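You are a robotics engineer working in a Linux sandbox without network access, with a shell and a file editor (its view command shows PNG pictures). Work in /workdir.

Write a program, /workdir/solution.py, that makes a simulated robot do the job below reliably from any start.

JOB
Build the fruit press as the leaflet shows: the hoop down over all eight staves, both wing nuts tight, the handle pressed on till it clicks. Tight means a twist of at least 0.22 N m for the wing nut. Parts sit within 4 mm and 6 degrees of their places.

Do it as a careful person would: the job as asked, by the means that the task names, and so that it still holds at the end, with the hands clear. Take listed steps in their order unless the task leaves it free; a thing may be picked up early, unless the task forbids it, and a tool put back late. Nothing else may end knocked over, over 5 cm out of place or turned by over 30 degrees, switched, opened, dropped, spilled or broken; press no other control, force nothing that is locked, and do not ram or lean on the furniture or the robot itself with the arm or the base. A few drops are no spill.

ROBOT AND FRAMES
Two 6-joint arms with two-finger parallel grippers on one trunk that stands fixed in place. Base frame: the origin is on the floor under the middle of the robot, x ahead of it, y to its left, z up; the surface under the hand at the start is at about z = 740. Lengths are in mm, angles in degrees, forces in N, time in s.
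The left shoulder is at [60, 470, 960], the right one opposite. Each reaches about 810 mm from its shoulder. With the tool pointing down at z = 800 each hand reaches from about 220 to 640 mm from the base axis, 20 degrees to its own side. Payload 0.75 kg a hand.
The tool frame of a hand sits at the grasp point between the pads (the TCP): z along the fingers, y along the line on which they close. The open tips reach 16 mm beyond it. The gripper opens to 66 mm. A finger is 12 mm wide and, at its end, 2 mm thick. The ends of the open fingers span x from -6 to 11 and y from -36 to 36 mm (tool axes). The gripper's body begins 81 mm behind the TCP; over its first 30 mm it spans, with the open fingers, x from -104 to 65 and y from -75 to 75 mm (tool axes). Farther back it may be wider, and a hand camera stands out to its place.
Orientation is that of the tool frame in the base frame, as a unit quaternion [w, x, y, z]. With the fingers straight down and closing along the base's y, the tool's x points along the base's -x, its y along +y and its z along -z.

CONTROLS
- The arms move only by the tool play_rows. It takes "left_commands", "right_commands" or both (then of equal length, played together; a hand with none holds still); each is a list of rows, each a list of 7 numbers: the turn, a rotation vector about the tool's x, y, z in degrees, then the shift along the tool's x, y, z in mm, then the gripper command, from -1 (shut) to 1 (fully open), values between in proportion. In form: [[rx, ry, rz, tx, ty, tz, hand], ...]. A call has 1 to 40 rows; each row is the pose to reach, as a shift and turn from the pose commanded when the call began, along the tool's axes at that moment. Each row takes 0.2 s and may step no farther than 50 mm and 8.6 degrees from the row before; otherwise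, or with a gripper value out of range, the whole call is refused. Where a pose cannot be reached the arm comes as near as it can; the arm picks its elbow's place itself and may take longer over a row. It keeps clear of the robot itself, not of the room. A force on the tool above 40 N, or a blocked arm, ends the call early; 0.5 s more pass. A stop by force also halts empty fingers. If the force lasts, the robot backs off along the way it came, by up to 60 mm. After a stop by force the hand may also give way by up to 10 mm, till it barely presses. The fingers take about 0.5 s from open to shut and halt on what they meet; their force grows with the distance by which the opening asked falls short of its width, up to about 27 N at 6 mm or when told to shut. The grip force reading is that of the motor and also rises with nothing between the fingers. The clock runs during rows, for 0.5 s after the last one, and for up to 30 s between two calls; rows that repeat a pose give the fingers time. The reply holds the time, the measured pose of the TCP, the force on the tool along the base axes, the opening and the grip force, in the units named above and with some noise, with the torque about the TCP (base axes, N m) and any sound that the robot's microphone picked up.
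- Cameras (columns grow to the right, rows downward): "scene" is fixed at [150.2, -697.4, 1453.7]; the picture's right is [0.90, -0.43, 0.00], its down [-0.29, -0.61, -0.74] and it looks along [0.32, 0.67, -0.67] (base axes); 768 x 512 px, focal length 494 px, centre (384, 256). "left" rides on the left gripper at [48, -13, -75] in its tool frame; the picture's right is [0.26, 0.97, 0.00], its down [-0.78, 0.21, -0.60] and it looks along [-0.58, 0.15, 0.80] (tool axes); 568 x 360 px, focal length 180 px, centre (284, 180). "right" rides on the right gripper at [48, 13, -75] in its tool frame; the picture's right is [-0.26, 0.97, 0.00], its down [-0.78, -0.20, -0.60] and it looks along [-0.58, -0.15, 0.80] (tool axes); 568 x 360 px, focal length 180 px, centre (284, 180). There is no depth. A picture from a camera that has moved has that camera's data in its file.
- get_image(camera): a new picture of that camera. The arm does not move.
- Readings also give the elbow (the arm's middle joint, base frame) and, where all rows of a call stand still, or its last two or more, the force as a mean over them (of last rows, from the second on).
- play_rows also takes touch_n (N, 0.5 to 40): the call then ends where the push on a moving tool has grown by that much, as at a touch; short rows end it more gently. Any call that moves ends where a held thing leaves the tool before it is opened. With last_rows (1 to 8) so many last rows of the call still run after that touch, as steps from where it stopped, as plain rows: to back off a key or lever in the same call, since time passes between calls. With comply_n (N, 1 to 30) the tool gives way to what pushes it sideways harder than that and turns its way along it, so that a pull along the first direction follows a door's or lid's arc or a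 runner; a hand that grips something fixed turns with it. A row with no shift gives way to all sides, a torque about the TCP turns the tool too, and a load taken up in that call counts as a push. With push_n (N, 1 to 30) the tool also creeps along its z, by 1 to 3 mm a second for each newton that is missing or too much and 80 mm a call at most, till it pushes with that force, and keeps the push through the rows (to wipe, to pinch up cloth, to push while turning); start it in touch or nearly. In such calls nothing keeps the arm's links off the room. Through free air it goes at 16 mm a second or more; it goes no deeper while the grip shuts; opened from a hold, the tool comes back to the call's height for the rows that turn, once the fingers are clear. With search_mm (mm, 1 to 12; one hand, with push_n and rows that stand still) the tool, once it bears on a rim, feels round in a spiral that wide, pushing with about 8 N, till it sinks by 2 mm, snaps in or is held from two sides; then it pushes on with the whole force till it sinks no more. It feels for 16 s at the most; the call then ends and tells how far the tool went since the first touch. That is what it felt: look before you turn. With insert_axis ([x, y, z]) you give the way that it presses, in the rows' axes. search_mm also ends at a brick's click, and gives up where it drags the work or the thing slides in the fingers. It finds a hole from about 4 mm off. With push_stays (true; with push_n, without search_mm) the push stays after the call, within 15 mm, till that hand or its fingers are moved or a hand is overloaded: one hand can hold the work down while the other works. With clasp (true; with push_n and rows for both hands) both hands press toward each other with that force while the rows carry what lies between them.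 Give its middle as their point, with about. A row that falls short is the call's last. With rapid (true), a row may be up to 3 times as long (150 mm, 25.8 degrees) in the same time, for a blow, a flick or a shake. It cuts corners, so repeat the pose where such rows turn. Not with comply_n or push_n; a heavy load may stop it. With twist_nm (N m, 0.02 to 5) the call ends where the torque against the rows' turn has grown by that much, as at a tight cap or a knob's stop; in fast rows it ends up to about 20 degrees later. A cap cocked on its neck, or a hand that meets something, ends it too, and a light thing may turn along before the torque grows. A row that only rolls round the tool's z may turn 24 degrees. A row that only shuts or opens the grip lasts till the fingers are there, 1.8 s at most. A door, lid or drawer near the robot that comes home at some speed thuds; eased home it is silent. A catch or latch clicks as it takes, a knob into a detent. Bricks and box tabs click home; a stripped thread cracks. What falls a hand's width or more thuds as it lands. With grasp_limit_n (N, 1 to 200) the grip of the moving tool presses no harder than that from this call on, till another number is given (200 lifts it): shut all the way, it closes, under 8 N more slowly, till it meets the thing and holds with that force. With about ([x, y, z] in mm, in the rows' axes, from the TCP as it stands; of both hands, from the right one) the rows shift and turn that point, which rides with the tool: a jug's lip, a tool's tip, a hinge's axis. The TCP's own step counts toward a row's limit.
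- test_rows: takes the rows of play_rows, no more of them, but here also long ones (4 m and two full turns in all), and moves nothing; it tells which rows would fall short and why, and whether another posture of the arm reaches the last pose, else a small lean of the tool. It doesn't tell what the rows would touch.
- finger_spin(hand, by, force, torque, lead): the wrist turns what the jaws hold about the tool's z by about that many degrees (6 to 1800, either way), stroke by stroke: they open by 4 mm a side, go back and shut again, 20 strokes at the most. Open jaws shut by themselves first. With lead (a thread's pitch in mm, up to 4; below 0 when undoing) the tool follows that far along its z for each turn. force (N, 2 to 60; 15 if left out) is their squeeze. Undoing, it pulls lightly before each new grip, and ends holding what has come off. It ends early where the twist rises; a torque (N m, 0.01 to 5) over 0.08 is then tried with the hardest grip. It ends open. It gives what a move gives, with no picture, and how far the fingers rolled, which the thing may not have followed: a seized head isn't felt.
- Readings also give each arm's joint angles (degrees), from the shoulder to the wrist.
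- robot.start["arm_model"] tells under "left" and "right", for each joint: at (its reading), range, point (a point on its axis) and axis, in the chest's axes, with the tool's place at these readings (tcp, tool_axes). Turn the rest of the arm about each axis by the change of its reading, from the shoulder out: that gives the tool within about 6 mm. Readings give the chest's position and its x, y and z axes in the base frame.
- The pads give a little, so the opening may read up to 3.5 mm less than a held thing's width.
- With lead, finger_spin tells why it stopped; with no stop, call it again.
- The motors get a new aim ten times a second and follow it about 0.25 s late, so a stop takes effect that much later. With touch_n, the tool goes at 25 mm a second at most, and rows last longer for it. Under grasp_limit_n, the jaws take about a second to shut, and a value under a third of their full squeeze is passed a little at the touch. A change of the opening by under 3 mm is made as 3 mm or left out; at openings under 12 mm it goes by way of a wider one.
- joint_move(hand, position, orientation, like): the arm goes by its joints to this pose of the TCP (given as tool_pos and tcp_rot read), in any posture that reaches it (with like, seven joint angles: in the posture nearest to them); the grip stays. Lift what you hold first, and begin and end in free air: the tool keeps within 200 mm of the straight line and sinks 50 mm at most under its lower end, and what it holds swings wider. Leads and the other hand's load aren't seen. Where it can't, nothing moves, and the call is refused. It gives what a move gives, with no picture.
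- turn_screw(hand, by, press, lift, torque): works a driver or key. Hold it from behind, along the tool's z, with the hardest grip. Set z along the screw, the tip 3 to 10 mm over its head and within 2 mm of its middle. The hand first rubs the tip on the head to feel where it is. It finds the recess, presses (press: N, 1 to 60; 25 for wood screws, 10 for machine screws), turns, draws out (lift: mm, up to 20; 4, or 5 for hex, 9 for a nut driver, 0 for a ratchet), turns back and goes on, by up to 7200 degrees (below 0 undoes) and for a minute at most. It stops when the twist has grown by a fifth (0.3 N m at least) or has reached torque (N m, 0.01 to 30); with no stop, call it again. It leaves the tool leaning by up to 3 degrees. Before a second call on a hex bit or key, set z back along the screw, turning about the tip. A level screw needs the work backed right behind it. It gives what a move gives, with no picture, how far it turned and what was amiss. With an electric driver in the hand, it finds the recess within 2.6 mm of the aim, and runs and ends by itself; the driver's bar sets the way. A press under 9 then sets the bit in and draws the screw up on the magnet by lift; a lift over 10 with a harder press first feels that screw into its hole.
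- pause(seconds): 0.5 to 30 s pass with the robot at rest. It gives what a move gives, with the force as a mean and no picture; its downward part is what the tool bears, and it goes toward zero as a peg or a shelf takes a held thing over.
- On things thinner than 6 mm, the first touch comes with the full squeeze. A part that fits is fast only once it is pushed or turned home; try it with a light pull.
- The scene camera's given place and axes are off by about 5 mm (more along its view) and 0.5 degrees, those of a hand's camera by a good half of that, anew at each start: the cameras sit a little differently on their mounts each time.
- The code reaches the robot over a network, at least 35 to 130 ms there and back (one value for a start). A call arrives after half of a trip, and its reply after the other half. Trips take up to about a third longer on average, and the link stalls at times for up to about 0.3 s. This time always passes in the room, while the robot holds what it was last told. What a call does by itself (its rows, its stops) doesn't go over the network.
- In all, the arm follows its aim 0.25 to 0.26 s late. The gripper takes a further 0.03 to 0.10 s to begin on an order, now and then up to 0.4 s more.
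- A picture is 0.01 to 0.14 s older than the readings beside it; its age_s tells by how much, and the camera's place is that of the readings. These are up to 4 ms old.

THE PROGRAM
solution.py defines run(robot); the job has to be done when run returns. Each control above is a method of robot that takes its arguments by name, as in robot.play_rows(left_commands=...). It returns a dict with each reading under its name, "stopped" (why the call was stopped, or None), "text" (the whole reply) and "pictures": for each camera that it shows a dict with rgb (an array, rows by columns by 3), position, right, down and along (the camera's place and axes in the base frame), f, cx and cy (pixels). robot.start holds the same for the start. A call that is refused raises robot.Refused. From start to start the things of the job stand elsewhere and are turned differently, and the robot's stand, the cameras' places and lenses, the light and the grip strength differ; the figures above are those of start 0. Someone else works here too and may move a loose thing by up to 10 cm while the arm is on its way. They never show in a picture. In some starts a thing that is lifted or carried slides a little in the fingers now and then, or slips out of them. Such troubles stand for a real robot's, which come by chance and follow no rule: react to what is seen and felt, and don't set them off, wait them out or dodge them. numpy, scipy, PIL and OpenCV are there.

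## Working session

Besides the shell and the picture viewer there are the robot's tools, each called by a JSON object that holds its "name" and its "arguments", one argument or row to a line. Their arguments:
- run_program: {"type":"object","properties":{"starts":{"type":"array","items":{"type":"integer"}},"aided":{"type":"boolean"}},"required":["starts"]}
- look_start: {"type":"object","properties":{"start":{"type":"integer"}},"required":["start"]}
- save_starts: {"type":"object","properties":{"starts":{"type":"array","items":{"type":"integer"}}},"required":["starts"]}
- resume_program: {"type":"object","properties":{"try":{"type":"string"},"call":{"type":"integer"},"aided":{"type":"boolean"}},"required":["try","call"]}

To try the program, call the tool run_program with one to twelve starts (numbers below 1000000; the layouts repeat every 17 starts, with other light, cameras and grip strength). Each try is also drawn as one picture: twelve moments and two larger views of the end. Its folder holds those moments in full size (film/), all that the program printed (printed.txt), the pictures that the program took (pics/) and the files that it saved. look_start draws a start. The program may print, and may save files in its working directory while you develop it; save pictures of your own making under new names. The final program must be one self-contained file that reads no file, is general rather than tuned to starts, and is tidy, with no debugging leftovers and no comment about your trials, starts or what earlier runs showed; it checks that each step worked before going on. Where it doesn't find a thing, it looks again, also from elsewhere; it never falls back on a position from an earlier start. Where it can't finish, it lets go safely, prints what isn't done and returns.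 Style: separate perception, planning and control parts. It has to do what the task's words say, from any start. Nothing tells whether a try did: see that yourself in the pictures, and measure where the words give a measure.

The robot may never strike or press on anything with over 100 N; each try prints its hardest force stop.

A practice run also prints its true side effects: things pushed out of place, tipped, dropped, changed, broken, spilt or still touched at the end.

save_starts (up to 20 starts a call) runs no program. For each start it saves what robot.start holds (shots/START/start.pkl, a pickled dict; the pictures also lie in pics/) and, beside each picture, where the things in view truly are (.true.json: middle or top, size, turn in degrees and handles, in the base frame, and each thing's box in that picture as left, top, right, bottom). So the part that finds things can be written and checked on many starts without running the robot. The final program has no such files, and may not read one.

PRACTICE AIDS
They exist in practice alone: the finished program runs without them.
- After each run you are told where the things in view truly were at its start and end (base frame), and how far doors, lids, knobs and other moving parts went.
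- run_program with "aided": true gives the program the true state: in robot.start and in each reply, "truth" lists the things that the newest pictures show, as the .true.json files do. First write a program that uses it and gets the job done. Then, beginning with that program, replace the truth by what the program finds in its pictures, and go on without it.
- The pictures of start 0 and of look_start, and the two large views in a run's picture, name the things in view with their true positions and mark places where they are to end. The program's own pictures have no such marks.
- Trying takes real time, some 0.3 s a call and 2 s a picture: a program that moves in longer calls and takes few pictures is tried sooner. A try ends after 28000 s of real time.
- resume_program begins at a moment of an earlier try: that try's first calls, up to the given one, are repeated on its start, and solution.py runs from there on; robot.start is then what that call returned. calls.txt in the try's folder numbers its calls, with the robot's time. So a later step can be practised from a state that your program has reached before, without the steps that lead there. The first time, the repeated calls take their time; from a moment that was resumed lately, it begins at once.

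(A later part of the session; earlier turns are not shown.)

```bash
cd /workdir && cat src/a_geometry.py src/b_shapes.py src/c_parts.py
```

```text
"""Builds the fruit press: strainer, eight staves, hoop, head, wing nuts, handle.

Lengths are in mm, angles in degrees, poses are 4 x 4 matrices.  The file has
five parts: geometry, perception, planning, control, and the job's steps.
"""
import contextlib
import copy
import dataclasses
import functools
import itertools
import math

import cv2
import numpy as np
from scipy.optimize import least_squares
from scipy.sparse.csgraph import dijkstra
from scipy.spatial.transform import Rotation

# =============================================================================
# Geometry: poses, the arms, and the shapes of the parts
# =============================================================================

HANDS = ("left", "right")
TABLE_Z = 740.0
UP = np.array([0.0, 0.0, 1.0])
inv = np.linalg.inv
norm = np.linalg.norm


def pose(rotation=np.eye(3), position=(0, 0, 0)):
    matrix = np.eye(4)
    matrix[:3, :3], matrix[:3, 3] = rotation, position
    return matrix


def shift(x=0.0, y=0.0, z=0.0):
    return pose(position=(x, y, z))


def turn(vector):
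    return pose(Rotation.from_rotvec(np.array(vector, float), degrees=True).as_matrix())


def rot_about(axis, angle):
    matrix, a, b = np.eye(4), (axis + 1) % 3, (axis + 2) % 3
    matrix[a, a] = matrix[b, b] = math.cos(math.radians(angle))
    matrix[b, a] = math.sin(math.radians(angle))
    matrix[a, b] = -matrix[b, a]
    return matrix


rot_x, rot_y, rot_z = (functools.partial(rot_about, axis) for axis in range(3))


def turns(count):
    return [rot_z(360 * k / count) for k in range(count)]


def turn_of(matrix):
    return Rotation.from_matrix(matrix[:3, :3]).as_rotvec(degrees=True)


def apply(matrix, points):
    return np.asarray(points, float) @ matrix[:3, :3].T + matrix[:3, 3]


def unit(vector):
    return vector / np.maximum(norm(vector, axis=-1, keepdims=True), 1e-9)


def heading(vector):
    return math.degrees(math.atan2(vector[1], vector[0]))


def wrap(angle, period=360.0):
    return (angle + period / 2) % period - period / 2


def angle_between(a, b):
    return np.degrees(np.arccos(np.clip(unit(a) @ unit(b), -1, 1)))


def swing(source, target):
    """The least turn that takes one direction to another."""
    return turn(unit(np.cross(source, target)) * angle_between(source, target))


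def on_table(x, y, yaw=0.0):
    return shift(x, y, TABLE_Z) @ rot_z(yaw)


def twist(matrix):
    """A small pose change as six numbers: shift, then turn."""
    return np.r_[matrix[:3, 3], turn_of(matrix)]


def untwist(vector):
    return pose(turn(vector[3:])[:3, :3], vector[:3])


def between(first, second, share):
    return first @ untwist(share * twist(inv(first) @ second))


SHOULDER = {"left": np.array([60.0, 470.0, 960.0]), "right": np.array([60.0, -470.0, 960.0])}
SENSE = {"left": -1, "right": 1}
UPPER_ARM, FOREARM, WRIST, CRANK = 305.85, 300.0, 199.8, 11.227
JOINT_RANGE = np.array([[-60, 100], [-70, 70], [20, 158], [-120, 120], [13, 123], [-170, 170.0]])
FULL_REACH = 598.0
POINTING_DOWN = pose(np.diag([-1.0, 1.0, -1.0]))


def other(hand):
    return HANDS[hand == "left"]


def elbow_of(hand, joints):
    return shift(*SHOULDER[hand]) @ rot_z(SENSE[hand] * joints[0]) @ rot_y(joints[1] + CRANK) @ shift(z=UPPER_ARM)


def forward(hand, joints):
    sense = SENSE[hand]
    wrist = elbow_of(hand, joints) @ rot_y(joints[2] - CRANK) @ shift(z=FOREARM) @ rot_z(sense * joints[3])
    return wrist @ rot_y(joints[4]) @ rot_z(sense * joints[5]) @ shift(z=WRIST)


def jacobian(hand, joints, point):
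    """The shift of a point of the tool (m) and the turn (rad) for each radian of each joint, in the base frame."""
    tool = forward(hand, joints)
    moved = [forward(hand, joints + step) for step in 0.01 * np.eye(6)]
    return np.array([[*(apply(new, point) - apply(tool, point)) / 1000, *np.radians(turn_of(new @ inv(tool)))]
                     for new in moved]).T / np.radians(0.01)


def stretch(hand, tool):
    """The distance from the shoulder to the wrist."""
    return norm(tool[:3, 3] - WRIST * tool[:3, 2] - SHOULDER[hand])


def inverse(hand, tool):
    """The joint angles for a tool pose with the elbow up; beyond reach, those of the straight arm."""
    sense = SENSE[hand]
    wrist = tool[:3, 3] - WRIST * tool[:3, 2] - SHOULDER[hand]
    bend = np.arccos(np.clip((wrist @ wrist - UPPER_ARM ** 2 - FOREARM ** 2) / (2 * UPPER_ARM * FOREARM), -1, 1))
    lean = np.degrees(np.arctan2(norm(wrist[:2]), wrist[2])
                      - np.arctan2(FOREARM * np.sin(bend), UPPER_ARM + FOREARM * np.cos(bend)))
    local = (rot_z(heading(wrist)) @ rot_y(lean + np.degrees(bend))).T @ tool
    return np.array([sense * heading(wrist), lean - CRANK, np.degrees(bend) + CRANK, sense * heading(local[:2, 2]),
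                     np.degrees(np.arccos(np.clip(local[2, 2], -1, 1))), sense * heading(local[2, :2] * (-1, 1))])


def allowed(joints):
    return bool((joints > JOINT_RANGE[:, 0]).all() and (joints < JOINT_RANGE[:, 1]).all())


def reachable(hand, tool):
    return stretch(hand, tool) <= FULL_REACH and allowed(inverse(hand, tool))


def outward(hand, point, lean=0.0, roll=0.0):
    """The tool at a point, pointing down but leaning away from its shoulder, then rolled."""
    away = heading(np.asarray(point, float) - SHOULDER[hand])
    return shift(*point) @ rot_z(away) @ rot_y(-lean) @ POINTING_DOWN @ rot_z(roll)


def loft(*rings):
    """A closed body through polygons that run counter-clockwise, seen from the last."""
    count = len(rings[0])
    faces = [list(range(count))[::-1], [count * (len(rings) - 1) + i for i in range(count)]]
    for level in range(len(rings) - 1):
        faces += band(level * count, (level + 1) * count, count)
    return np.vstack(rings).astype(float), faces


def band(first, second, count):
    return [[first + i, first + (i + 1) % count, second + (i + 1) % count, second + i] for i in range(count)]


def circle(radius, z, count, phase=0.0):
    angles = np.radians(phase + 360.0 * np.arange(count) / count)
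    return np.c_[radius * np.cos(angles), radius * np.sin(angles), np.full(count, z)]


def lathe(profile, count=24, phase=0.0):
    """A turned body; the profile lists (radius, z) from its underside round to its top."""
    return loft(*[circle(radius, z, count, phase) for radius, z in profile])


def ring(profile, count=48):
    vertices = np.vstack([circle(radius, z, count) for radius, z in profile])
    levels = len(profile)
    return vertices, [f for k in range(levels) for f in band(k * count, (k + 1) % levels * count, count)]


def prism(outline, low, high):
    return loft([(x, y, low) for x, y in outline], [(x, y, high) for x, y in outline])


def box(x0, x1, y0, y1, z0, z1):
    return prism([(x0, y0), (x1, y0), (x1, y1), (x0, y1)], z0, z1)


def placed(matrix, body):
    return apply(matrix, body[0]), body[1]


class Shape:
    """A part's surface as coloured bodies, with points strung along its edges."""

    def __init__(self, bodies, spacing=2.5):
        self.bodies, self.vertices = bodies, np.vstack([body[0] for _, body in bodies])
        self.colours = sorted({colour for colour, _ in bodies})
        self.hulls, triangles, sides, start = [], [], {}, 0
        for colour, (vertices, faces) in bodies:
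            self.hulls.append(slice(start, start + len(vertices)))
            for face in faces:
                corners = vertices[face]
                normal = unit(np.cross(corners, np.roll(corners, -1, 0)).sum(0))
                face = [start + i for i in face]
                tint = self.colours.index(colour)
                triangles += [(face[0], face[k], face[k + 1], tint) for k in range(1, len(face) - 1)]
                for a, b in zip(face, face[1:] + face[:1]):
                    sides.setdefault((min(a, b), max(a, b), tint), []).append(normal)
            start += len(vertices)
        self.triangles, self.triangle_tint = np.array(triangles)[:, :3], np.array(triangles)[:, 3]
        ends = np.array(list(sides))
        normals = np.array([pair[:2] for pair in sides.values()])
        spans = self.vertices[ends[:, 1]] - self.vertices[ends[:, 0]]
        counts = np.round(norm(spans, axis=1) / spacing + 0.2).astype(int)
        edge = np.repeat(np.arange(len(ends)), counts)
        self.share = np.concatenate([(np.arange(n) + 0.5) / max(n, 1) for n in counts])
        self.ends = ends[edge, :2]
        self.points = self.vertices[ends[edge, 0]] + spans[edge] * self.share[:, None]
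        self.steps = spans[edge] / counts[edge, None]
        self.normals, self.tint = normals[edge], ends[edge, 2]
        self.sharp = (self.normals[:, 0] * self.normals[:, 1]).sum(1) < np.cos(np.radians(35))
        self.centre = (self.vertices.min(0) + self.vertices.max(0)) / 2
        self.radius = norm(self.vertices - self.centre, axis=1).max()

    def cloud(self):
        """Points all over the surface, about 4 mm apart."""
        corners = self.vertices[self.triangles]
        areas = norm(np.cross(corners[:, 1] - corners[:, 0], corners[:, 2] - corners[:, 0]), axis=1) / 2
        corners = np.repeat(corners, np.round(areas / 8).astype(int), axis=0)
        shares = np.random.default_rng(0).dirichlet((1, 1, 1), len(corners))
        points = np.vstack([self.vertices, self.points, np.einsum("nk,nkj->nj", shares, corners)])
        return points[np.unique(np.floor(points / 4), axis=0, return_index=True)[1]]

    def boxes(self):
        return [box(*np.c_[self.vertices[hull].min(0), self.vertices[hull].max(0)].ravel()) for hull in self.hulls]


class Solid:
    """Six-sided convex blocks, each with a margin round it, for measuring clearances."""

    def __init__(self, blocks):
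        self.corners = np.vstack([vertices for (vertices, _), _ in blocks])
        self.margins = np.repeat([margin for _, margin in blocks], 8)
        planes = []
        for (vertices, faces), margin in blocks:
            for face in faces:
                normal = unit(np.cross(vertices[face], np.roll(vertices[face], -1, 0)).sum(0))
                planes.append([*normal, -(vertices @ normal).max() - margin])
        self.planes = np.array(planes, np.float32)

    def clearance(self, place, cloud, limit):
        corners = apply(place, self.corners)
        result = min(limit, (corners[:, 2] - self.margins).min() - TABLE_Z + 4)
        border = limit + self.margins.max()
        near = cloud[((cloud > corners.min(0) - border) & (cloud < corners.max(0) + border)).all(1)]
        if len(near):
            heights = self.planes[:, :3] @ apply(inv(place), near).T.astype(np.float32) + self.planes[:, 3:]
            result = min(result, heights.reshape(-1, 6, len(near)).max(1).min())
        return float(result)

def finger_shape(side):
    tip = [(-1.9, 0, 16.2), (8.1, 0, 16.7), (8.1, 1.6, 16.7), (-1.9, 1.6, 16.2)]
    root = [(-26.6, 6.8, -55), (22.3, 7.3, -55), (22.3, 34.2, -55), (-25, 24, -55)]
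    bodies = [loft(root, tip), box(-17.8, 21.5, 7.1, 27, -85, -55),
              placed(shift(17.8, 0, -49) @ rot_x(-90), lathe([(9.4, 7.7), (9.4, 26.5)], 16))]
    if side < 0:
        bodies = [(vertices * (1, -1, 1), [face[::-1] for face in faces]) for vertices, faces in bodies]
    return bodies


FINGERS = {side: Shape([("black", body) for body in finger_shape(side)]) for side in (1, -1)}


def fingers_at(tool, gap):
    return [(FINGERS[side], tool @ shift(y=side * gap / 2)) for side in (1, -1)]


def jaws_shape(gap):
    return Shape([("black", placed(shift(y=side * gap / 2), body))
                  for side in (1, -1) for body in finger_shape(side)], 1.5)


def gripper_blocks(hand, gap):
    camera_y = 13 * SENSE[hand]
    housing = [box(-27, 32, -72, 72, -101, -76), box(38, 65, camera_y - 13, camera_y + 13, -92, -68),
               box(-104, -20, -22, 22, -137, -97), box(-27, 27, -27, 27, -170, -101), box(-33, 33, -35, 35, -230, -170)]
    blocks = [(block, 5.0) for block in housing]
    for side in (1, -1):
        knuckle = box(8, 27, *sorted((7 * side, 27 * side)), -59, -40)
        for block in (*finger_shape(side)[:2], knuckle):
            blocks.append((placed(shift(y=side * gap / 2), block), 0.0))
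    return blocks


@functools.lru_cache(maxsize=None)
def gripper_solid(hand, gap):
    return Solid(gripper_blocks(hand, gap))


FOREARM_SOLID = Solid([(box(-28, 28, -30, 30, 0, FOREARM), 5.0)])
FINGERTIP = np.array([3.0, 0.0, 16.0])

POST_X, POST_TOP, SHOULDER_Z, RIM_RADIUS, RIM_TOP = 100.8, 211.0, 185.8, 82.4, 61.6
FLOOR_Z, WALL_TOP, POCKET_RADIUS, HOOP_Z = 49.8, 65.8, 55.2, 134.8


def foot_shape():
    """The foot; its spout is drawn on both sides, so that it does not matter which way round it stands."""
    def octagon(profile):
        return placed(rot_z(22.5), ring([(r / np.cos(np.pi / 8), z) for r, z in profile], 8))

    def wedge(inner, outer, half, z):
        return [(inner, -0.3, z), (outer, -half, z), (outer, half, z), (inner, 0.3, z)]

    def pad(inner, outer, half, z):
        return [(inner, -half, z), (outer, -half, z), (outer, half, z), (inner, half, z)]

    def spout(y, half, low, high):
        return [(-half, y, low), (half, y, low), (half, y, high), (-half, y, high)]

    red = [lathe([(75.9, 36.1), (85.4, 49.2), (85.4, RIM_TOP), (79.3, RIM_TOP), (79.3, FLOOR_Z)], 48),
           octagon([(49.9, FLOOR_Z), (49.9, 62.4), (48.2, WALL_TOP), (46.3, WALL_TOP), (46.3, FLOOR_Z)]),
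           octagon([(64.6, FLOOR_Z), (64.6, WALL_TOP), (62.8, WALL_TOP), (60.5, 62.1), (60.5, FLOOR_Z)])]
    red += [placed(same, loft(spout(-81.4, 16, 42, 59.4), spout(-112.6, 7.1, 42.5, 47))) for same in turns(2)]
    red += [placed(rot_z(22.5 + 45 * k), loft(wedge(48.3, 63.1, 6.7, 61.8), wedge(51.4, 63.6, 5.4, WALL_TOP)))
            for k in range(8)]
    red += [placed(rot_z(45 + 90 * k), loft(pad(89.4, 107.2, 9.3, 3), pad(54.5, 75.8, 12.2, 38))) for k in range(4)]
    red += [placed(rot_z(a), box(82.4, 114, -12.9, 12.9, 41.5, 59.1)) for a in (0, 180)]
    pads = [placed(rot_z(45 + 90 * k) @ shift(98.5), lathe([(14.1, 0), (14.1, 3)], 16)) for k in range(4)]
    post = lathe([(7, 59.1), (7, SHOULDER_Z), (4, SHOULDER_Z), (4, POST_TOP - 1), (3, POST_TOP)], 16)
    return Shape([("red", body) for body in red] + [("black", body) for body in pads]
                 + [("steel", placed(shift(x), post)) for x in (POST_X, -POST_X)])


def rack_shape():
    walls = [placed(slot @ same, box(-21.9, 21.9, 6.7, 13.3, 0, 14.5)) for slot in RACK_SLOTS for same in turns(2)]
    return Shape([("wood", body) for body in [box(-64.7, 64.7, -94.7, 94.7, 0, 11.5), *walls]])


def stave_shape():
    def section(inset, z):
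        return [(x * (17.1 - inset), y * (5.1 - inset), z) for x, y in ((-1, -1), (1, -1), (1, 1), (-1, 1))]

    return Shape([("wood", loft(section(1.2, 0), section(0, 4), section(0, 96), section(1.2, 100)))], 2.0)


def head_shape():
    spindle = lathe([(7.4, 10), (7.4, PEG_ROOT), (4.9, PEG_ROOT), (4.9, 117.4), (3.5, PEG_TOP)], 16)
    holes = [("hole", placed(shift(x), lathe([(4.6, BAR_TOP - 0.1), (4.6, BAR_TOP + 0.1)], 12)))
             for x in (POST_X, -POST_X)]
    return Shape([("wood", lathe([(46.2, 0), (46.2, 10)], 40)), ("red", box(-116, 116, -14, 14, BAR_LOW, BAR_TOP)),
                  ("red", lathe([(15.9, BAR_TOP), (14, 75)])), ("steel", spindle), *holes])


def nut_shape(colour="brass"):
    wing = prism([(8.7, 0.1), (13.7, 3.7), (21, 12.3), (19.9, 22), (13.2, 21.9), (5.2, 12)], -1.8, 1.8)
    return Shape([(colour, ring([(4.2, 0), (9.1, 0), (9.1, 12.2), (4.2, 12.2)], 16))]
                 + [(colour, placed(rot_z(a) @ rot_x(90), wing)) for a in (0, 180)], 1.5)


def handle_shape():
    def section(radius, y):
        return [(x + radius * math.cos(angle), y, 10 + z + radius * math.sin(angle))
                for k, (x, z) in enumerate([(4, 3), (-4, 3), (-4, -3), (4, -3)])
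                for angle in np.radians(90 * k + np.arange(0, 91, 30))]

    end = [(0.1, 55), (1.5, 54.6), (2.6, 53.5), (3, 52)]
    bar = loft(*[section(radius, y) for radius, y in end], *[section(radius, -y) for radius, y in end[::-1]])
    return Shape([("black", lathe([(12.9, 0), (12.9, 19.5), (6.5, 23)], 20)), ("black", bar)], 2.0)


RACK_SLOTS = [shift(x, y, 11.5) for x in (-35, 35) for y in (-75, -25, 25, 75)]
BAR_LOW, BAR_TOP, PEG_ROOT, PEG_TOP = 49.5, 62.5, 105.3, 121.0
FOOT, RACK, HEAD, NUT, HANDLE = foot_shape(), rack_shape(), head_shape(), nut_shape(), handle_shape()
STAVE = stave_shape()
HOOP = Shape([("black", ring([(66, 0), (69.5, 0), (69.5, 18), (51.3, 18), (51.3, 15)]))])
DISC = Shape([("steel", lathe([(40, 0), (44.5, 4), (44.5, 6)], 40)), ("steel", lathe([(8, 6), (8, 25), (7, 26)], 16))])

UPRIGHT, NUT_ROLL = np.eye(4), 15.0


def resting(shape, turned):
    """The pose of a shape that is turned so and lies on the origin."""
    return shift(*-apply(turned, shape.centre)[:2], -apply(turned, shape.vertices)[:, 2].min()) @ turned


@dataclasses.dataclass(eq=False)
class Grasp:
    """A way to hold a part: the tool's pose in the part's frame.

    A lean above 0 puts the camera underneath.  With a tilt the part is left on its edge, to drop flat by itself.
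    A rough grasp only serves to move the part: it may turn any way as the fingers shut.
    """

    name: str
    tool: np.ndarray
    width: float
    lean: float
    cost: float
    tilt: np.ndarray = None
    rough: bool = False

    @property
    def give(self):
        """How far the part may sit off its pose, along and about the tool's axes; flat faces line up with the pads."""
        return np.array((3, 0.3, 3, 0.15, 4, 0.15) if self.name == "faces" else (3, 0.6, 3, 1.5, 4, 2.5))


def pinch(name, centre, yaw, width, depth, leans, cost=0.0, best=5.0, frame=UPRIGHT):
    """The grasps that close on the same spots; the tips reach so deep past the centre."""
    frame = frame @ shift(*centre) @ rot_z(yaw) @ POINTING_DOWN
    return [Grasp(name, frame @ rot_y(-lean) @ shift(z=depth) @ shift(*-FINGERTIP), width, lean,
                  cost + (0 if best is None else ((lean - best) / 25) ** 2)) for lean in leans]


def stave_grasps():
    """By its upper end; the steep leans serve for one that lies."""
    def by_end(name, yaw, width, depth, leans, cost=0.0, best=5.0):
        return pinch(name, (0, 0, 91), yaw, width, depth, leans, cost, best)

    steep = (-60, -50, 50, 60)
    return (by_end("faces", 0, 10, 10, range(-15, 26, 5)) + by_end("faces", 0, 10, 10, (30, 35, 40), 3)
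            + by_end("edges", 90, 34, 10, range(-15, 41, 5))
            + by_end("faces", 0, 10, 6, steep, 15, None) + by_end("edges", 90, 34, 2, steep, 15, None))


def nut_grasps():
    """By the tips of its wings, also when it has rolled onto one of them; or across its body."""
    def by_tips(name, height, yaw, lean, cost):
        return pinch(name, (0, 0, height), yaw, 41, 5 + 2 * max(0, 1 - abs(abs(lean) - 90) / 25), [lean], cost, None)[0]

    grasps = [by_tips("tips", 14.5, 90, lean, 0) for lean in range(-140, 141, 5)]
    grasps += [by_tips("rolled", 16, 90 + way * NUT_ROLL / 2, side * lean, 1 + abs(lean - 90) / 20)
               for way in (1, -1) for side in (1, -1) for lean in range(45, 136, 10)]
    for grasp in [copy.copy(grasp) for grasp in grasps if 45 <= abs(grasp.lean) <= 75]:
        axis = grasp.tool[:3, 1] * np.sign(grasp.lean)
        edge = shift(*np.cross(axis, UP) * 9)
        grasp.tilt, grasp.cost = edge @ turn(22 * axis) @ inv(edge), grasp.cost + 2
        grasps.append(grasp)
    lying = inv(resting(NUT, rot_x(90)))
    return grasps + [grasp for flip in (0, 180)
                     for grasp in pinch("body", (0, 4, 9), flip, 15, 5, range(-20, 31, 10), 8, None, lying)]


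@dataclasses.dataclass(eq=False)
class Kind:
    """A kind of part: shape, colour, the turns that leave it the same, how it can be held and how it can rest."""

    name: str
    shape: Shape
    colour: str
    symmetry: list
    grasps: list = ()
    lying: list = ()            # the turns from upright in which it may also rest
    confusion: float = 120.0    # its outline from above may look alike when it is turned by this much
    lips: list = ((0, 0, 0),)   # the points that have to meet their places as it is fitted
    play: tuple = (3.5, 4.0)    # how far it may be tilted and turned in its place
    wiggle: float = 0.0         # the turn that is tried where it does not go in
    faint: float = 0.45         # the least support of a fit that counts as a sighting
    fitted: Shape = None        # its shape off the table, where it may mirror other colours

    def __post_init__(self):
        self.rests = [UPRIGHT, *(resting(self.shape, way) for way in self.lying)]
        self.fitted = self.fitted or self.shape

    def laden(self, riders):
        """This kind with other shapes, each in its pose on it, as a part of its own shape."""
        bodies = [(colour, placed(place, body)) for shape, place in riders for colour, body in shape.bodies]
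        return dataclasses.replace(self, shape=Shape(self.shape.bodies + bodies), fitted=None) if bodies else self


KINDS = {kind.name: kind for kind in [
    Kind("foot", FOOT, "red", turns(2), confusion=20.0),
    Kind("rack", RACK, "wood", turns(2), confusion=60.0),
    Kind("disc", DISC, "speckled", turns(24), pinch("knob", (0, 0, 18), 0, 16, 8, range(-10, 51, 10)),
         play=(4.5, 180)),
    Kind("stave", STAVE, "wood", turns(2) + [shift(z=100) @ rot_x(180) @ same for same in turns(2)], stave_grasps(),
         [rot_x(90), rot_y(90)], wiggle=2.5),
    Kind("hoop", HOOP, "black", turns(24),
         [grasp for yaw in (90, -90) for grasp in pinch("wall", (60.4, 0, 14), yaw, 18, 4.5, range(-10, 41, 10))],
         play=(3.5, 180), faint=0.38),
    Kind("head", HEAD, "red", turns(2),
         [grasp for yaw in range(0, 180, 15) for grasp in pinch(
             "along" if abs(yaw - 90) < 20 else "across", (0, 0, 90), yaw, 15, 9, range(-10, 51, 10), best=15)],
         lips=[(POST_X, 0, BAR_LOW), (-POST_X, 0, BAR_LOW)], wiggle=0.8),
    Kind("nut", NUT, "brass", turns(2), nut_grasps(),
         [rot_x(90), rot_x(90) @ rot_z(NUT_ROLL), rot_x(90) @ rot_z(-NUT_ROLL), rot_x(126)],
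         play=(7, 180), faint=0.38, fitted=nut_shape("any")),
    Kind("handle", HANDLE, "black", turns(2), pinch("hub", (0, 0, 13), 90, 26, 7, range(-40, 51, 10))
         + [grasp for yaw in (68, 112) for grasp in pinch("hub", (0, 0, 15), yaw, 26, 5, range(-40, 51, 10), 2)],
         play=(10, 3.5), faint=0.4),
]}


class Thing:
    """A part as last seen.

    rest is its pose over the spot of the table that it stands on, and doubt how far off it may be.
    seat is the thing that it sits on, and entry how far it has to rise to come free of that.
    berths are those between which it was last carried.
    """

    def __init__(self, kind, place, rest=UPRIGHT, doubt=8.0):
        self.kind, self.name, self.colour = kind, kind.name, kind.colour
        self.place, self.rest, self.doubt = place, rest, doubt
        self.seat, self.entry, self.berths, self.lost, self.fast = None, 0.0, [], False, False

    @property
    def shape(self):
        return self.kind.fitted if self.seat else self.kind.shape

    @property
    def centre(self):
        return apply(self.place, self.shape.centre)

    def put(self, place, seat, entry):
        """Notes that it was left in this pose."""
        self.place, self.seat, self.entry, self.doubt = place, seat, entry, 1.5
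        place = seat.levelled() @ inv(seat.place) @ place if seat else place
        self.rest = shift(*-place[:2, 3], -TABLE_Z) @ place

    def levelled(self):
        """The nearest pose in which it rests as it should."""
        turned = self.place @ inv(self.rest)
        level = on_table(0, 0, heading((turned[0, 0] + turned[1, 1], turned[1, 0] - turned[0, 1]))) @ self.rest
        return shift(*(self.centre - apply(level, self.shape.centre))[:2]) @ level

    def laden(self, riders):
        """A twin of it whose shape takes in these things."""
        twin = copy.copy(self)
        twin.kind = self.kind.laden([(item.shape, inv(self.place) @ item.place) for item in riders])
        return twin

    def hunches(self):
        """Twins of it where it was last seen, and in the berths between which it was carried."""
        yield copy.copy(self)
        for berth in self.berths:
            twin = copy.copy(self)
            twin.put(berth.place, berth.base, berth.entry)
            yield twin

    def tumbled(self):
        """Twins of it in the other ways in which it may have come to rest on the same spot."""
        for rest in () if self.seat else self.kind.rests:
            rest = max((rest @ same for same in self.kind.symmetry), key=lambda rest: rest[2, :3] @ self.rest[2, :3])
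            if 10 < angle_between(rest[2, :3], self.rest[2, :3]) < 50:
                twin = Thing(self.kind, self.place, rest, max(self.doubt, 3.0))
                twin.place = twin.levelled()
                yield twin
```

```bash
cd /workdir && cat src/f_plan.py
```

```text
# =============================================================================
# Planning: clearances, grasps, routes, and where to draw the foot
# =============================================================================

TRAVEL_MARGIN, STOP_COST = 22.0, 5.0
STATION = (360.0, 0.0, 90.0)
STAND = np.array([(x, y, z) for x in (150, 185) for y in range(-600, 601, 15) for z in (745, 765, 785)], float)


def cloud_of(things):
    return np.vstack([STAND] + [apply(thing.place, thing.shape.cloud) for thing in things])


def arm_clearance(hand, joints, solid, cloud, limit):
    forearm = elbow_of(hand, joints) @ rot_y(joints[2] - CRANK)
    return min(solid.clearance(forward(hand, joints), cloud, limit), FOREARM_SOLID.clearance(forearm, cloud, limit))


def posture_cost(hand, tools):
    """How awkward the worst of these poses is for the arm; infinite if one is out of reach."""
    reach = max(stretch(hand, tool) for tool in tools)
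    if reach > FULL_REACH - 3:
        return np.inf
    joints = np.array([inverse(hand, tool) for tool in tools])
    if not all(allowed(row + way * 1.5) for row in joints for way in (-1, 1)):
        return np.inf
    strains = [(reach - 555) / 25, (reach - 578) / 5, (40 - joints[:, 4].min()) / 12,
               (np.abs(joints[:, 5]).max() - 130) / 30, np.abs(joints[:, 3]).max() / 70, (joints[:, 1].max() - 62) / 3,
               angle_between(tools[0][:3, 2], -UP) / 60]
    return (np.maximum(strains, 0) ** 2).sum()


class Berth:
    """A pose in which a thing may be left, on a base or on the table.  The base guides it from the height of entry."""

    def __init__(self, base, local, entry=0.0, cost=0.0):
        self.base, self.local, self.entry, self.cost = base, local, entry, cost
        self.lift = max(30.0, entry + 20)

    @property
    def place(self):
        return self.base.place @ self.local if self.base else self.local

    def holds(self, thing):
        return thing.seat is self.base and norm(apply(self.place, thing.shape.centre) - thing.centre) < 12


def berths(kind, base, local, entry=0.0, cost=0.0):
    return [Berth(base, local @ same, entry, cost) for same in kind.symmetry]


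def pockets(foot):
    return [berths(KINDS["stave"], foot, rot_z(-90) @ same @ shift(0, POCKET_RADIUS, FLOOR_Z), WALL_TOP - FLOOR_Z)
            for same in turns(8)]


def slots(rack):
    return [berths(KINDS["stave"], rack, slot, 14.5) for slot in RACK_SLOTS]


def all_holds(kind, wanted=None):
    """The cost of each hand's use of each wanted grasp."""
    return {(hand, grasp): grasp.cost for hand in HANDS for grasp in filter(wanted, kind.grasps)}


def nearest_hand(point):
    return min(HANDS, key=lambda hand: norm(point - SHOULDER[hand]))


class Stance:
    """The hand at a berth, to take or leave a thing there: whether it fits, and how wide it may open."""

    def __init__(self, hand, grasp, berth, taking):
        self.hand, self.grasp, self.berth, self.place = hand, grasp, berth, berth.place
        self.tilt, self.cost, self.opening = UPRIGHT if taking or grasp.tilt is None else grasp.tilt, np.inf, None
        if self.tilt is not UPRIGHT and (berth.base or self.place[2, 2] < 0.99):
            return
        self.tool = self.place @ self.tilt @ grasp.tool
        if self.tool[2, 2] < -0.4 and stretch(hand, self.tool) < FULL_REACH:
            self.tools = [self.tool, shift(z=berth.lift) @ self.tool, self.tool @ shift(z=-25), self.tool @ shift(z=-55)]
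            self.cost = berth.cost + posture_cost(hand, self.tools)

    def check(self, around, own):
        """Adds the cost of tight room, among the things around and at the part itself."""
        whole = np.vstack([around, apply(self.place @ self.tilt, own)])
        joints = [inverse(self.hand, tool) for tool in self.tools]
        shut = gripper_solid(self.hand, round(self.grasp.width))
        carried = arm_clearance(self.hand, joints[1], shut, around, 8)
        best = np.inf
        for spare in (24, 16, 10, 7):
            opening = min(round(self.grasp.width) + spare, 66)
            solid = gripper_solid(self.hand, opening)
            room = min([carried] + [arm_clearance(self.hand, joints[k], solid, whole, 8) for k in (0, 2, 3)])
            cost = ((8 - room) / 3) ** 2 if room > 1.0 else np.inf
            if cost < best:
                best, self.opening = cost, opening
            if room >= 8 or carried <= 1.0:
                break
        self.cost += best
        return self


def cheapest(stances, around, own, bound=np.inf):
    """The cheapest of the stances that the hand has room for; None if there is none under the bound."""
    best, patience = None, 6
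    for stance in sorted(stances, key=lambda stance: stance.cost):
        patience -= best is not None
        if stance.cost >= bound or patience < 0:
            break
        if stance.check(around, own).cost < bound:
            best, bound = stance, stance.cost
    return best


class Errand:
    """The ways to leave a thing at any of some berths: the best stance for each hand and grasp."""

    def __init__(self, kind, targets, around, holds):
        self.kind, self.around, self.ends = kind, around, []
        for (hand, grasp), cost in holds.items():
            end = cheapest([Stance(hand, grasp, berth, False) for berth in targets], around, kind.shape.cloud)
            if end:
                end.cost += cost
                self.ends.append(end)
        self.ends.sort(key=lambda end: end.cost)

    def transfer(self, origins):
        """The cost and the two stances of the best way from one of these berths."""
        best = np.inf, None, None
        for end in self.ends:
            start = cheapest([Stance(end.hand, end.grasp, berth, True) for berth in origins],
                             self.around, self.kind.shape.cloud, best[0] - end.cost)
            if start:
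                best = start.cost + end.cost, start, end
        return best


def plan_transfer(thing, targets, stops, others, last_holds, holds, content):
    """The first transfer on the best way to one of the targets; it is the only one if that costs less than content.

    stops gives berths at which the thing may change hands or grasps, in groups that differ only by its symmetry.
    """
    here = inv(thing.seat.place) @ thing.place if thing.seat else thing.place
    around, origins = cloud_of(others), berths(thing.kind, thing.seat, here, thing.entry)
    errand = Errand(thing.kind, targets, around, last_holds)
    best = errand.transfer(origins)
    for _ in range(2):
        if best[0] < content:
            break
        onward = [(group, errand.transfer(group)[0]) for group in stops()]
        errand = Errand(thing.kind, [Berth(berth.base, berth.local, berth.entry, cost + STOP_COST)
                                     for group, cost in onward if cost < best[0] for berth in group], around, holds)
        best, content = min(best, errand.transfer(origins), key=lambda way: way[0]), 3 * content
    return best


def sweep(first, second, step=1.5):
    count = int(np.abs((second - first) * (1, 1, 1, 0.6, 0.6, 0.4)).max() / step) + 1
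    return [first + (second - first) * (k + 1) / count for k in range(count)]


def postures_near(hand, joints, count):
    """Postures by which an arm may get away from this one: none, the plain ones, or so many chance ones."""
    if count != 1:
        return joints + np.random.default_rng(0).normal((0, -12, 5, 0, 0, 0), (8, 10, 15, 12, 15, 15), (count, 6))
    tool = forward(hand, joints)
    moves = [shift(z=50) @ tool, shift(z=100) @ tool, tool @ shift(z=-70)]
    moves += [shift(*side[:2, 0] * 30, 20) @ tool for side in turns(8)]
    straight = [inverse(hand, moved) for moved in moves if reachable(hand, moved)]
    return straight + [np.clip(posture + (0, -angle, 0, 0, angle, 0), *(JOINT_RANGE + (1, -1)).T)
                       for posture in [joints] + straight[:3] for angle in (9, 18, 30)]


def plan_route(hand, start, goal, solid, cloud, widening):
    """Postures from start to goal that keep clear of the cloud, the more so the farther from the ends; or None."""
    ends = [(forward(hand, joints)[:3, 3], arm_clearance(hand, joints, solid, cloud, TRAVEL_MARGIN))
            for joints in (start, goal)]

    def clear(joints):
        point = forward(hand, joints)[:3, 3]
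        margin = min([TRAVEL_MARGIN] + [room - 3 + widening * max(0, norm(point - end) - 25) for end, room in ends])
        return arm_clearance(hand, joints, solid, cloud, TRAVEL_MARGIN + 1) >= margin

    @functools.cache
    def free(first, second):
        steps = sweep(nodes[first], nodes[second])
        return all(clear(joints) for joints in steps[len(steps) // 2::6] + steps)

    nodes = [start, goal]
    for count in (0, 1, 150):
        nodes += [joints for end in (start, goal) for joints in postures_near(hand, end, count)
                  if allowed(joints) and joints[2] > CRANK + 15 and clear(joints)]
        lengths = norm((np.array(nodes)[:, None] - nodes) * (1, 1, 1, 0.4, 0.4, 0.2), axis=-1) + 2
        for _ in range(400):
            before, route = dijkstra(lengths, indices=1, return_predecessors=True)[1], [0]
            while before[route[-1]] >= 0:
                route.append(before[route[-1]])
            shut = next((leg for leg in zip(route, route[1:]) if not free(*sorted(leg))), None)
            if len(route) == 1:
                break
            if not shut:
                return [nodes[k] for k in route[1:]]
            lengths[shut] = lengths[shut[::-1]] = 0
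    return None


def handy_places(thing, hand, others, front, rest, keep_out=np.zeros((0, 2)), yaws=(0, 35, -35, 70, -70)):
    """Free places on the table from which a hand can take a thing with ease, each as a group of berths."""
    spots = np.array([(x, y) for x in range(290, 561, 15) for y in range(-555, 511, 15)], float)
    size = norm((apply(rest, thing.shape.vertices) - apply(rest, thing.shape.centre))[:, :2], axis=1).max()
    room = distance_map(np.vstack([cloud_of(others)[:, :2], keep_out]))[cells_of(spots)] - size
    reach = norm(spots - SHOULDER[hand][:2], axis=1)
    cost = ((np.maximum(70 - room, 0) / 20) ** 2 + (np.maximum(np.abs(reach - 420) - 70, 0) / 35) ** 2
            + norm(spots - thing.centre[:2], axis=1) / 300 + (np.maximum(np.abs(spots[:, 1]) - 450, 0) / 70) ** 2)
    cost[(room < 20) | (reach > 600) | (spots[:, 0] - size < max(front + 25, 255))] = np.inf
    groups = []
    for _ in range(7):
        spot, least = spots[cost.argmin()], cost.min()
        for yaw in (yaws[:1] if len(thing.kind.symmetry) > 4 else yaws) if np.isfinite(least) else ():
            place = on_table(*spot, heading(spot - SHOULDER[hand][:2]) - 90 + yaw) @ rest
            place = shift(*(spot - apply(place, thing.shape.centre)[:2])) @ place
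            groups.append(berths(thing.kind, None, place, 0, least + (wrap(yaw, 180) / 35) ** 2))
        cost[norm(spots - spot, axis=1) < 70] = np.inf
    return groups


def pinch_spots(points, centre):
    """Where the fingertips may close on points that are given in the tool's axes: spot, width and cost, best first."""
    x, z = (np.unique(np.round(points[:, ::2] / 4), axis=0) * 4).T[..., None]

    def span(wide, deep):
        inside = (np.abs(points[:, 0] - x) < wide) & (points[:, 2] < z + deep)
        return np.array([np.where(inside, points[:, 1], 1e4).min(1), np.where(inside, points[:, 1], -1e4).max(1)])

    low, high = span(5, 0)
    wedge = np.abs(span(8, 4) - span(3, -4)).sum(0)
    spots = np.c_[x, (low + high) / 2, z]
    costs = (wedge / 6) ** 2 + (norm(spots - centre, axis=1) / 25) ** 2 + ((high - low - 15) / 20) ** 2
    return [(spots[k], high[k] - low[k], costs[k]) for k in costs.argsort() if costs[k] < 20 and 8 < (high - low)[k] < 50]


def rough_grasps(hand, thing):
    """Pinches from the side of a shoulder on whatever part of a thing comes between the pads."""
    cloud = apply(thing.place, thing.shape.cloud)
    for yaw, lean, roll in itertools.product((0, 20, -20), (0, 15, 30, 35, 40, 45, 50, 55), range(0, 360, 20)):
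        axes = (rot_z(yaw) @ outward(hand, thing.centre, lean, roll))[:3, :3]
        fitting = []
        for spot, width, cost in pinch_spots(cloud @ axes, thing.centre @ axes):
            tool = pose(axes, axes @ (spot - FINGERTIP))
            if len(fitting) < 4 and stretch(hand, tool) < FULL_REACH - 3 and gripper_solid(
                    hand, round(width) + 12).clearance(tool, STAND, 8) > 3:
                fitting.append(Grasp("rough", inv(thing.place) @ tool, width, lean, cost + 8 * axes[2, 1] ** 2, rough=True))
        yield from fitting


def plan_fetch(thing, others, front):
    """The two stances by which the nearer hand gets a thing that none of its proper grasps reaches to a handy place."""
    hand, around, own = nearest_hand(thing.centre), cloud_of(others), thing.shape.cloud
    starts = [Stance(hand, grasp, Berth(None, thing.place, 0, grasp.cost), True) for grasp in rough_grasps(hand, thing)]
    places = [group[0] for group in handy_places(thing, hand, others, front, thing.rest, yaws=range(0, 360, 20))]
    start = cheapest(starts, around, own)
    return start, start and cheapest([Stance(hand, start.grasp, berth, False) for berth in places], around, own)


def parked(hand):
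    return outward(hand, (235, -SENSE[hand] * 440, 1090))


def overlooking(point, target, roll=0.0):
    """The tool at a point, turned so that the target lies in the clear part of its camera's picture."""
    sight = np.asarray(target, float) - point
    lean = min(angle_between(sight, -UP) - 18, 35)
    return shift(*point) @ rot_z(heading(sight)) @ rot_y(-lean) @ POINTING_DOWN @ rot_z(roll)


def survey_poses(hand):
    """Poses high over the table from which a hand's camera sees all of its half and the middle."""
    mirror = np.array([1, -SENSE[hand], 1])
    return [overlooking(point * mirror, (*target, TABLE_Z + 30) * mirror, roll) for point, target, roll in (
        ((300, 430, 1060), (450, 430), 0), ((420, 330, 1050), (660, 330), 0), ((480, 270, 1050), (500, -40), 25),
        ((300, 330, 1060), (480, 0), 0), ((330, 110, 1050), (520, -60), -30), ((290, 20, 1000), (500, -40), 20))]


def lookouts(hand, spot, cloud):
    """Poses from which a hand's camera sees a spot from near by, each from another side."""
    for side in (0, 55, -55):
        frame = shift(*spot) @ rot_z(heading(SHOULDER[hand] - spot) + side)
        for distance, height in sorted(itertools.product((70, 130, 200, 280), (130, 190, 260, 330)), key=norm):
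            tool = overlooking(apply(frame, (distance, 0, height)), spot)
            if tool[0, 3] > 220 and posture_cost(hand, [tool]) < 5 and arm_clearance(
                    hand, inverse(hand, tool), gripper_solid(hand, 66), cloud, 40) > 30:
                yield tool
                break


def plain_pose(view, load, held, goal, solid, others, front):
    """A pose, at or near a goal, in which the hand's camera sees its load before a ground of another colour."""
    hand, cloud = view.hand, cloud_of(others)
    patch = view.covered([(load.shape, view.tool @ held)], 8) > view.hidden
    floor = np.array(list(itertools.product(np.arange(front - 300, front, 8), range(-700, 700, 8), [TABLE_Z])))
    points = np.vstack([floor] + [apply(thing.place, thing.shape.cloud) for thing in others])
    weights = np.concatenate([np.full(len(floor), 3.0)] + [
        np.full(len(thing.shape.cloud), 1.0 if thing.colour == load.colour else 0.1) for thing in others])
    ways = [(clutter(view, patch, goal, points, weights) - 0.05, goal)]
    for x, y in itertools.product(range(280, 600, 45), range(-450, 451, 45)):
        spot = np.array([x, y, goal[2, 3]])
        tool = shift(*spot) @ rot_z(heading(spot - SHOULDER[hand]) - heading(goal[:3, 3] - SHOULDER[hand])) @ pose(goal[:3, :3])
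        detour = (norm(spot - view.tool[:3, 3]) + norm(spot - goal[:3, 3]) - norm((goal - view.tool)[:3, 3])) / 4000
        if detour < ways[0][0] and posture_cost(hand, [tool]) < 8:
            ways.append((clutter(view, patch, tool, points, weights) + detour, tool))
    return next(tool for _, tool in sorted(ways, key=lambda way: way[0])
                if tool is goal or arm_clearance(hand, inverse(hand, tool), solid, cloud, 30) > 25)


def pressing_stance(handle):
    """The hand, and its pose on the handle, that sets the open fingertips on the middle line of the bar."""
    ways = []
    for grasp, same in itertools.product(pinch("bar", (0, 0, 16), 0, 0, 0, range(-30, 31, 2)), turns(2)):
        tips = apply(same @ grasp.tool, FINGERS[1].vertices * (1, 0, 1))
        local = shift(*(0, 0, 16) - tips[tips[:, 2].argmin()]) @ same @ grasp.tool
        tools = [shift(z=height) @ handle.place @ local for height in (0, 25)]
        ways += [(abs(grasp.lean) / 4 + posture_cost(hand, tools), hand, local) for hand in HANDS]
    return min(ways, key=lambda way: way[0])[1:]


FOOTPRINT = np.array([(0, 0, 86), (100, 0, 20), (-100, 0, 20), (0, 102, 14), (0, -102, 14),
                      *[(x, y, 16) for x in (-70, 70) for y in (-70, 70)]], float)
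GRID_CORNER, GRID_SIZE, GRID_STEP = np.array([100.0, -700.0]), (200, 350), 4.0


def cells_of(points):
    cells = np.round((points[..., :2] - GRID_CORNER) / GRID_STEP).astype(int)
    return np.clip(cells[..., 0], 0, GRID_SIZE[0] - 1), np.clip(cells[..., 1], 0, GRID_SIZE[1] - 1)


def distance_map(points):
    """How far each spot of the table is from the nearest of the points, seen from above."""
    free = np.ones(GRID_SIZE, np.uint8)
    free[cells_of(points)] = 0
    return cv2.distanceTransform(free, cv2.DIST_L2, 5) * GRID_STEP


def planar(place):
    return np.array([place[0, 3], place[1, 3], heading(place[:2, 0])])


def spots_on_foot(states, local):
    """Where points of the foot lie for each of its states (x, y, yaw)."""
    spots = (states[..., :1] + 1j * states[..., 1:2]
             + np.exp(1j * np.radians(states[..., 2:])) * (local[:, 0] + 1j * local[:, 1]))
    return np.stack([spots.real, spots.imag], -1)


def foot_room(states, distances):
    return (distances[cells_of(spots_on_foot(states, FOOTPRINT))] - FOOTPRINT[:, 2]).min(-1)


def swept(states):
    """Points round all that the foot covers in these states, with some room to spare."""
    edge = np.vstack([circle(radius + 8, 0, 24)[:, :2] + (x, y) for x, y, radius in FOOTPRINT] + [(0, 0)])
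    return spots_on_foot(np.array(states), edge).reshape(-1, 2)


def softly(excess):
    return np.where(excess < 1.5, excess ** 2, 3 * excess - 2.25)


def station_cost(states, stave_hand, front):
    """How badly the foot stands for the work: both posts have to be in reach from straight above."""
    overhang = np.maximum(front + 26 - spots_on_foot(states, FOOTPRINT[-4:])[..., 0].min(-1), 0)
    posts = spots_on_foot(states, np.array([(POST_X, 0), (-POST_X, 0)]))
    post_reach = np.minimum(*[norm(posts - SHOULDER[hand][:2], axis=-1) for hand in HANDS])
    cost = softly(np.maximum(post_reach - 520, 0) / 12).sum(-1) + (np.maximum(355 - states[..., 0], 0) / 8) ** 2
    for hand in HANDS:
        cost += softly(np.maximum(norm(states[..., :2] - SHOULDER[hand][:2], axis=-1) - 555, 0) / 25)
    toward = SHOULDER[stave_hand][:2] - states[..., :2]
    askew = wrap(np.degrees(np.arctan2(toward[..., 1], toward[..., 0])) - states[..., 2], 180)
    return cost + (np.maximum(np.abs(askew) - 10, 0) / 25) ** 2 + (overhang / 3) ** 2


def drawn(states, angles, ways, count):
    """The foot's states, 10 mm apart, as its rim is pinched at these angles and drawn these ways."""
    path = [states + 0.0 * np.stack([angles + ways] * 3, -1)]
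    for _ in range(count):
        radial = np.radians(path[-1][..., 2] + angles)
        spin = 10 * np.sin(np.radians(ways) - radial) * RIM_RADIUS / (RIM_RADIUS ** 2 + 100.0 ** 2)
        path.append(path[-1] + np.stack([10 * np.cos(np.radians(ways)) + spin * RIM_RADIUS * np.sin(radial),
                                         10 * np.sin(np.radians(ways)) - spin * RIM_RADIUS * np.cos(radial),
                                         np.degrees(spin)], -1))
    return np.stack(path, -2)


def best_rim_stance(foot, hand, angle, around):
    """The best pinch on the foot's rim at this angle; one that is skew to the rim slips more easily."""
    stances = []
    for skew, yaw in itertools.product((0, 7, 14, 21), (90, -90)):
        for grasp in pinch("rim", (0, 0, 0), yaw, 6, 5, range(-30, 31, 10), (skew / 6) ** 2, best=0):
            grasp.tool = rot_z(angle) @ shift(RIM_RADIUS, 0, RIM_TOP - 4) @ rot_y(skew) @ grasp.tool
            stances.append(Stance(hand, grasp, Berth(None, foot.place, 0, grasp.cost), True))
    return cheapest(stances, around, foot.shape.cloud)


def has_room(stance, place, around, margin):
    tool = place @ stance.grasp.tool
    return reachable(stance.hand, shift(z=40) @ tool) and reachable(stance.hand, tool) and arm_clearance(
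        stance.hand, inverse(stance.hand, tool), gripper_solid(stance.hand, stance.opening), around, 20) > margin


def too_soft(hand, paths, angles, ways):
    """Where a pull runs too far across the line to the shoulder: an arm is soft that way, the more so far out."""
    radial = np.radians(paths[..., 2] + angles[..., None])
    offsets = paths[..., 0] + 1j * paths[..., 1] + RIM_RADIUS * np.exp(1j * radial) - complex(*SHOULDER[hand][:2])
    across = np.abs(np.sin(np.angle(offsets) - np.radians(ways)[:, None]))
    return np.maximum.accumulate(across > (410 / np.abs(offsets)) ** 2, -1)


def plan_draw(foot, fixed, loose, stave_hand, front, vain):
    """The best next pull on the foot: its stance, the states on the way, and the things that lie in it; or None.

    Pinches like the vain ones are left out.
    """
    angles, ways = np.arange(0, 360, 10.0), np.arange(0, 360, 4.0)
    fixed = cloud_of(fixed)
    paths = drawn(planar(foot.place), angles[:, None], ways, 30)
    cost = station_cost(paths, stave_hand, front)
    cost[(cost > cost[0, 0, 0] - 1.5) | (np.arange(31) < 2)] = np.inf
    cost += 0.03 * np.arange(31)
    room = foot_room(paths, distance_map(fixed))
    cost[np.minimum.accumulate(room, -1) < min(25, room[0, 0, 0] - 2)] = np.inf
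    touched = {}
    for thing in loose:
        room = foot_room(paths, distance_map(apply(thing.place, thing.shape.cloud)))
        touched[thing] = np.minimum.accumulate(room, -1) < min(22, room[0, 0, 0] - 2)
        cost += touched[thing] * {"nut": 0.3, "disc": 0.3}.get(thing.name, 4.0)
    cost = np.array([np.where(too_soft(hand, paths, angles[:, None], ways), np.inf, cost) for hand in HANDS])
    for stance in vain:
        cost[HANDS.index(stance.hand), np.abs(wrap(angles - heading(stance.grasp.tool[:2, 3]))) < 25] = np.inf
    stances = {}
    while np.isfinite(cost.min()):
        side, row, way, count = np.unravel_index(cost.argmin(), cost.shape)
        if (side, row) not in stances:
            stance = stances[side, row] = best_rim_stance(foot, HANDS[side], angles[row], fixed)
            cost[side, row] += 0.6 * max(stance.cost - 5, 0) if stance else np.inf
            continue
        stance, path = stances[side, row], paths[row, way, :count + 1]
        cramped = [k for k, state in enumerate(path) if not has_room(stance, on_table(*state), fixed, 10)]
        if not cramped:
            return stance, path, [thing for thing in touched if touched[thing][row, way, count]]
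        cost[side, row, np.arange(way - 2, way + 3) % len(ways), cramped[0]:] = np.inf
    return None
```

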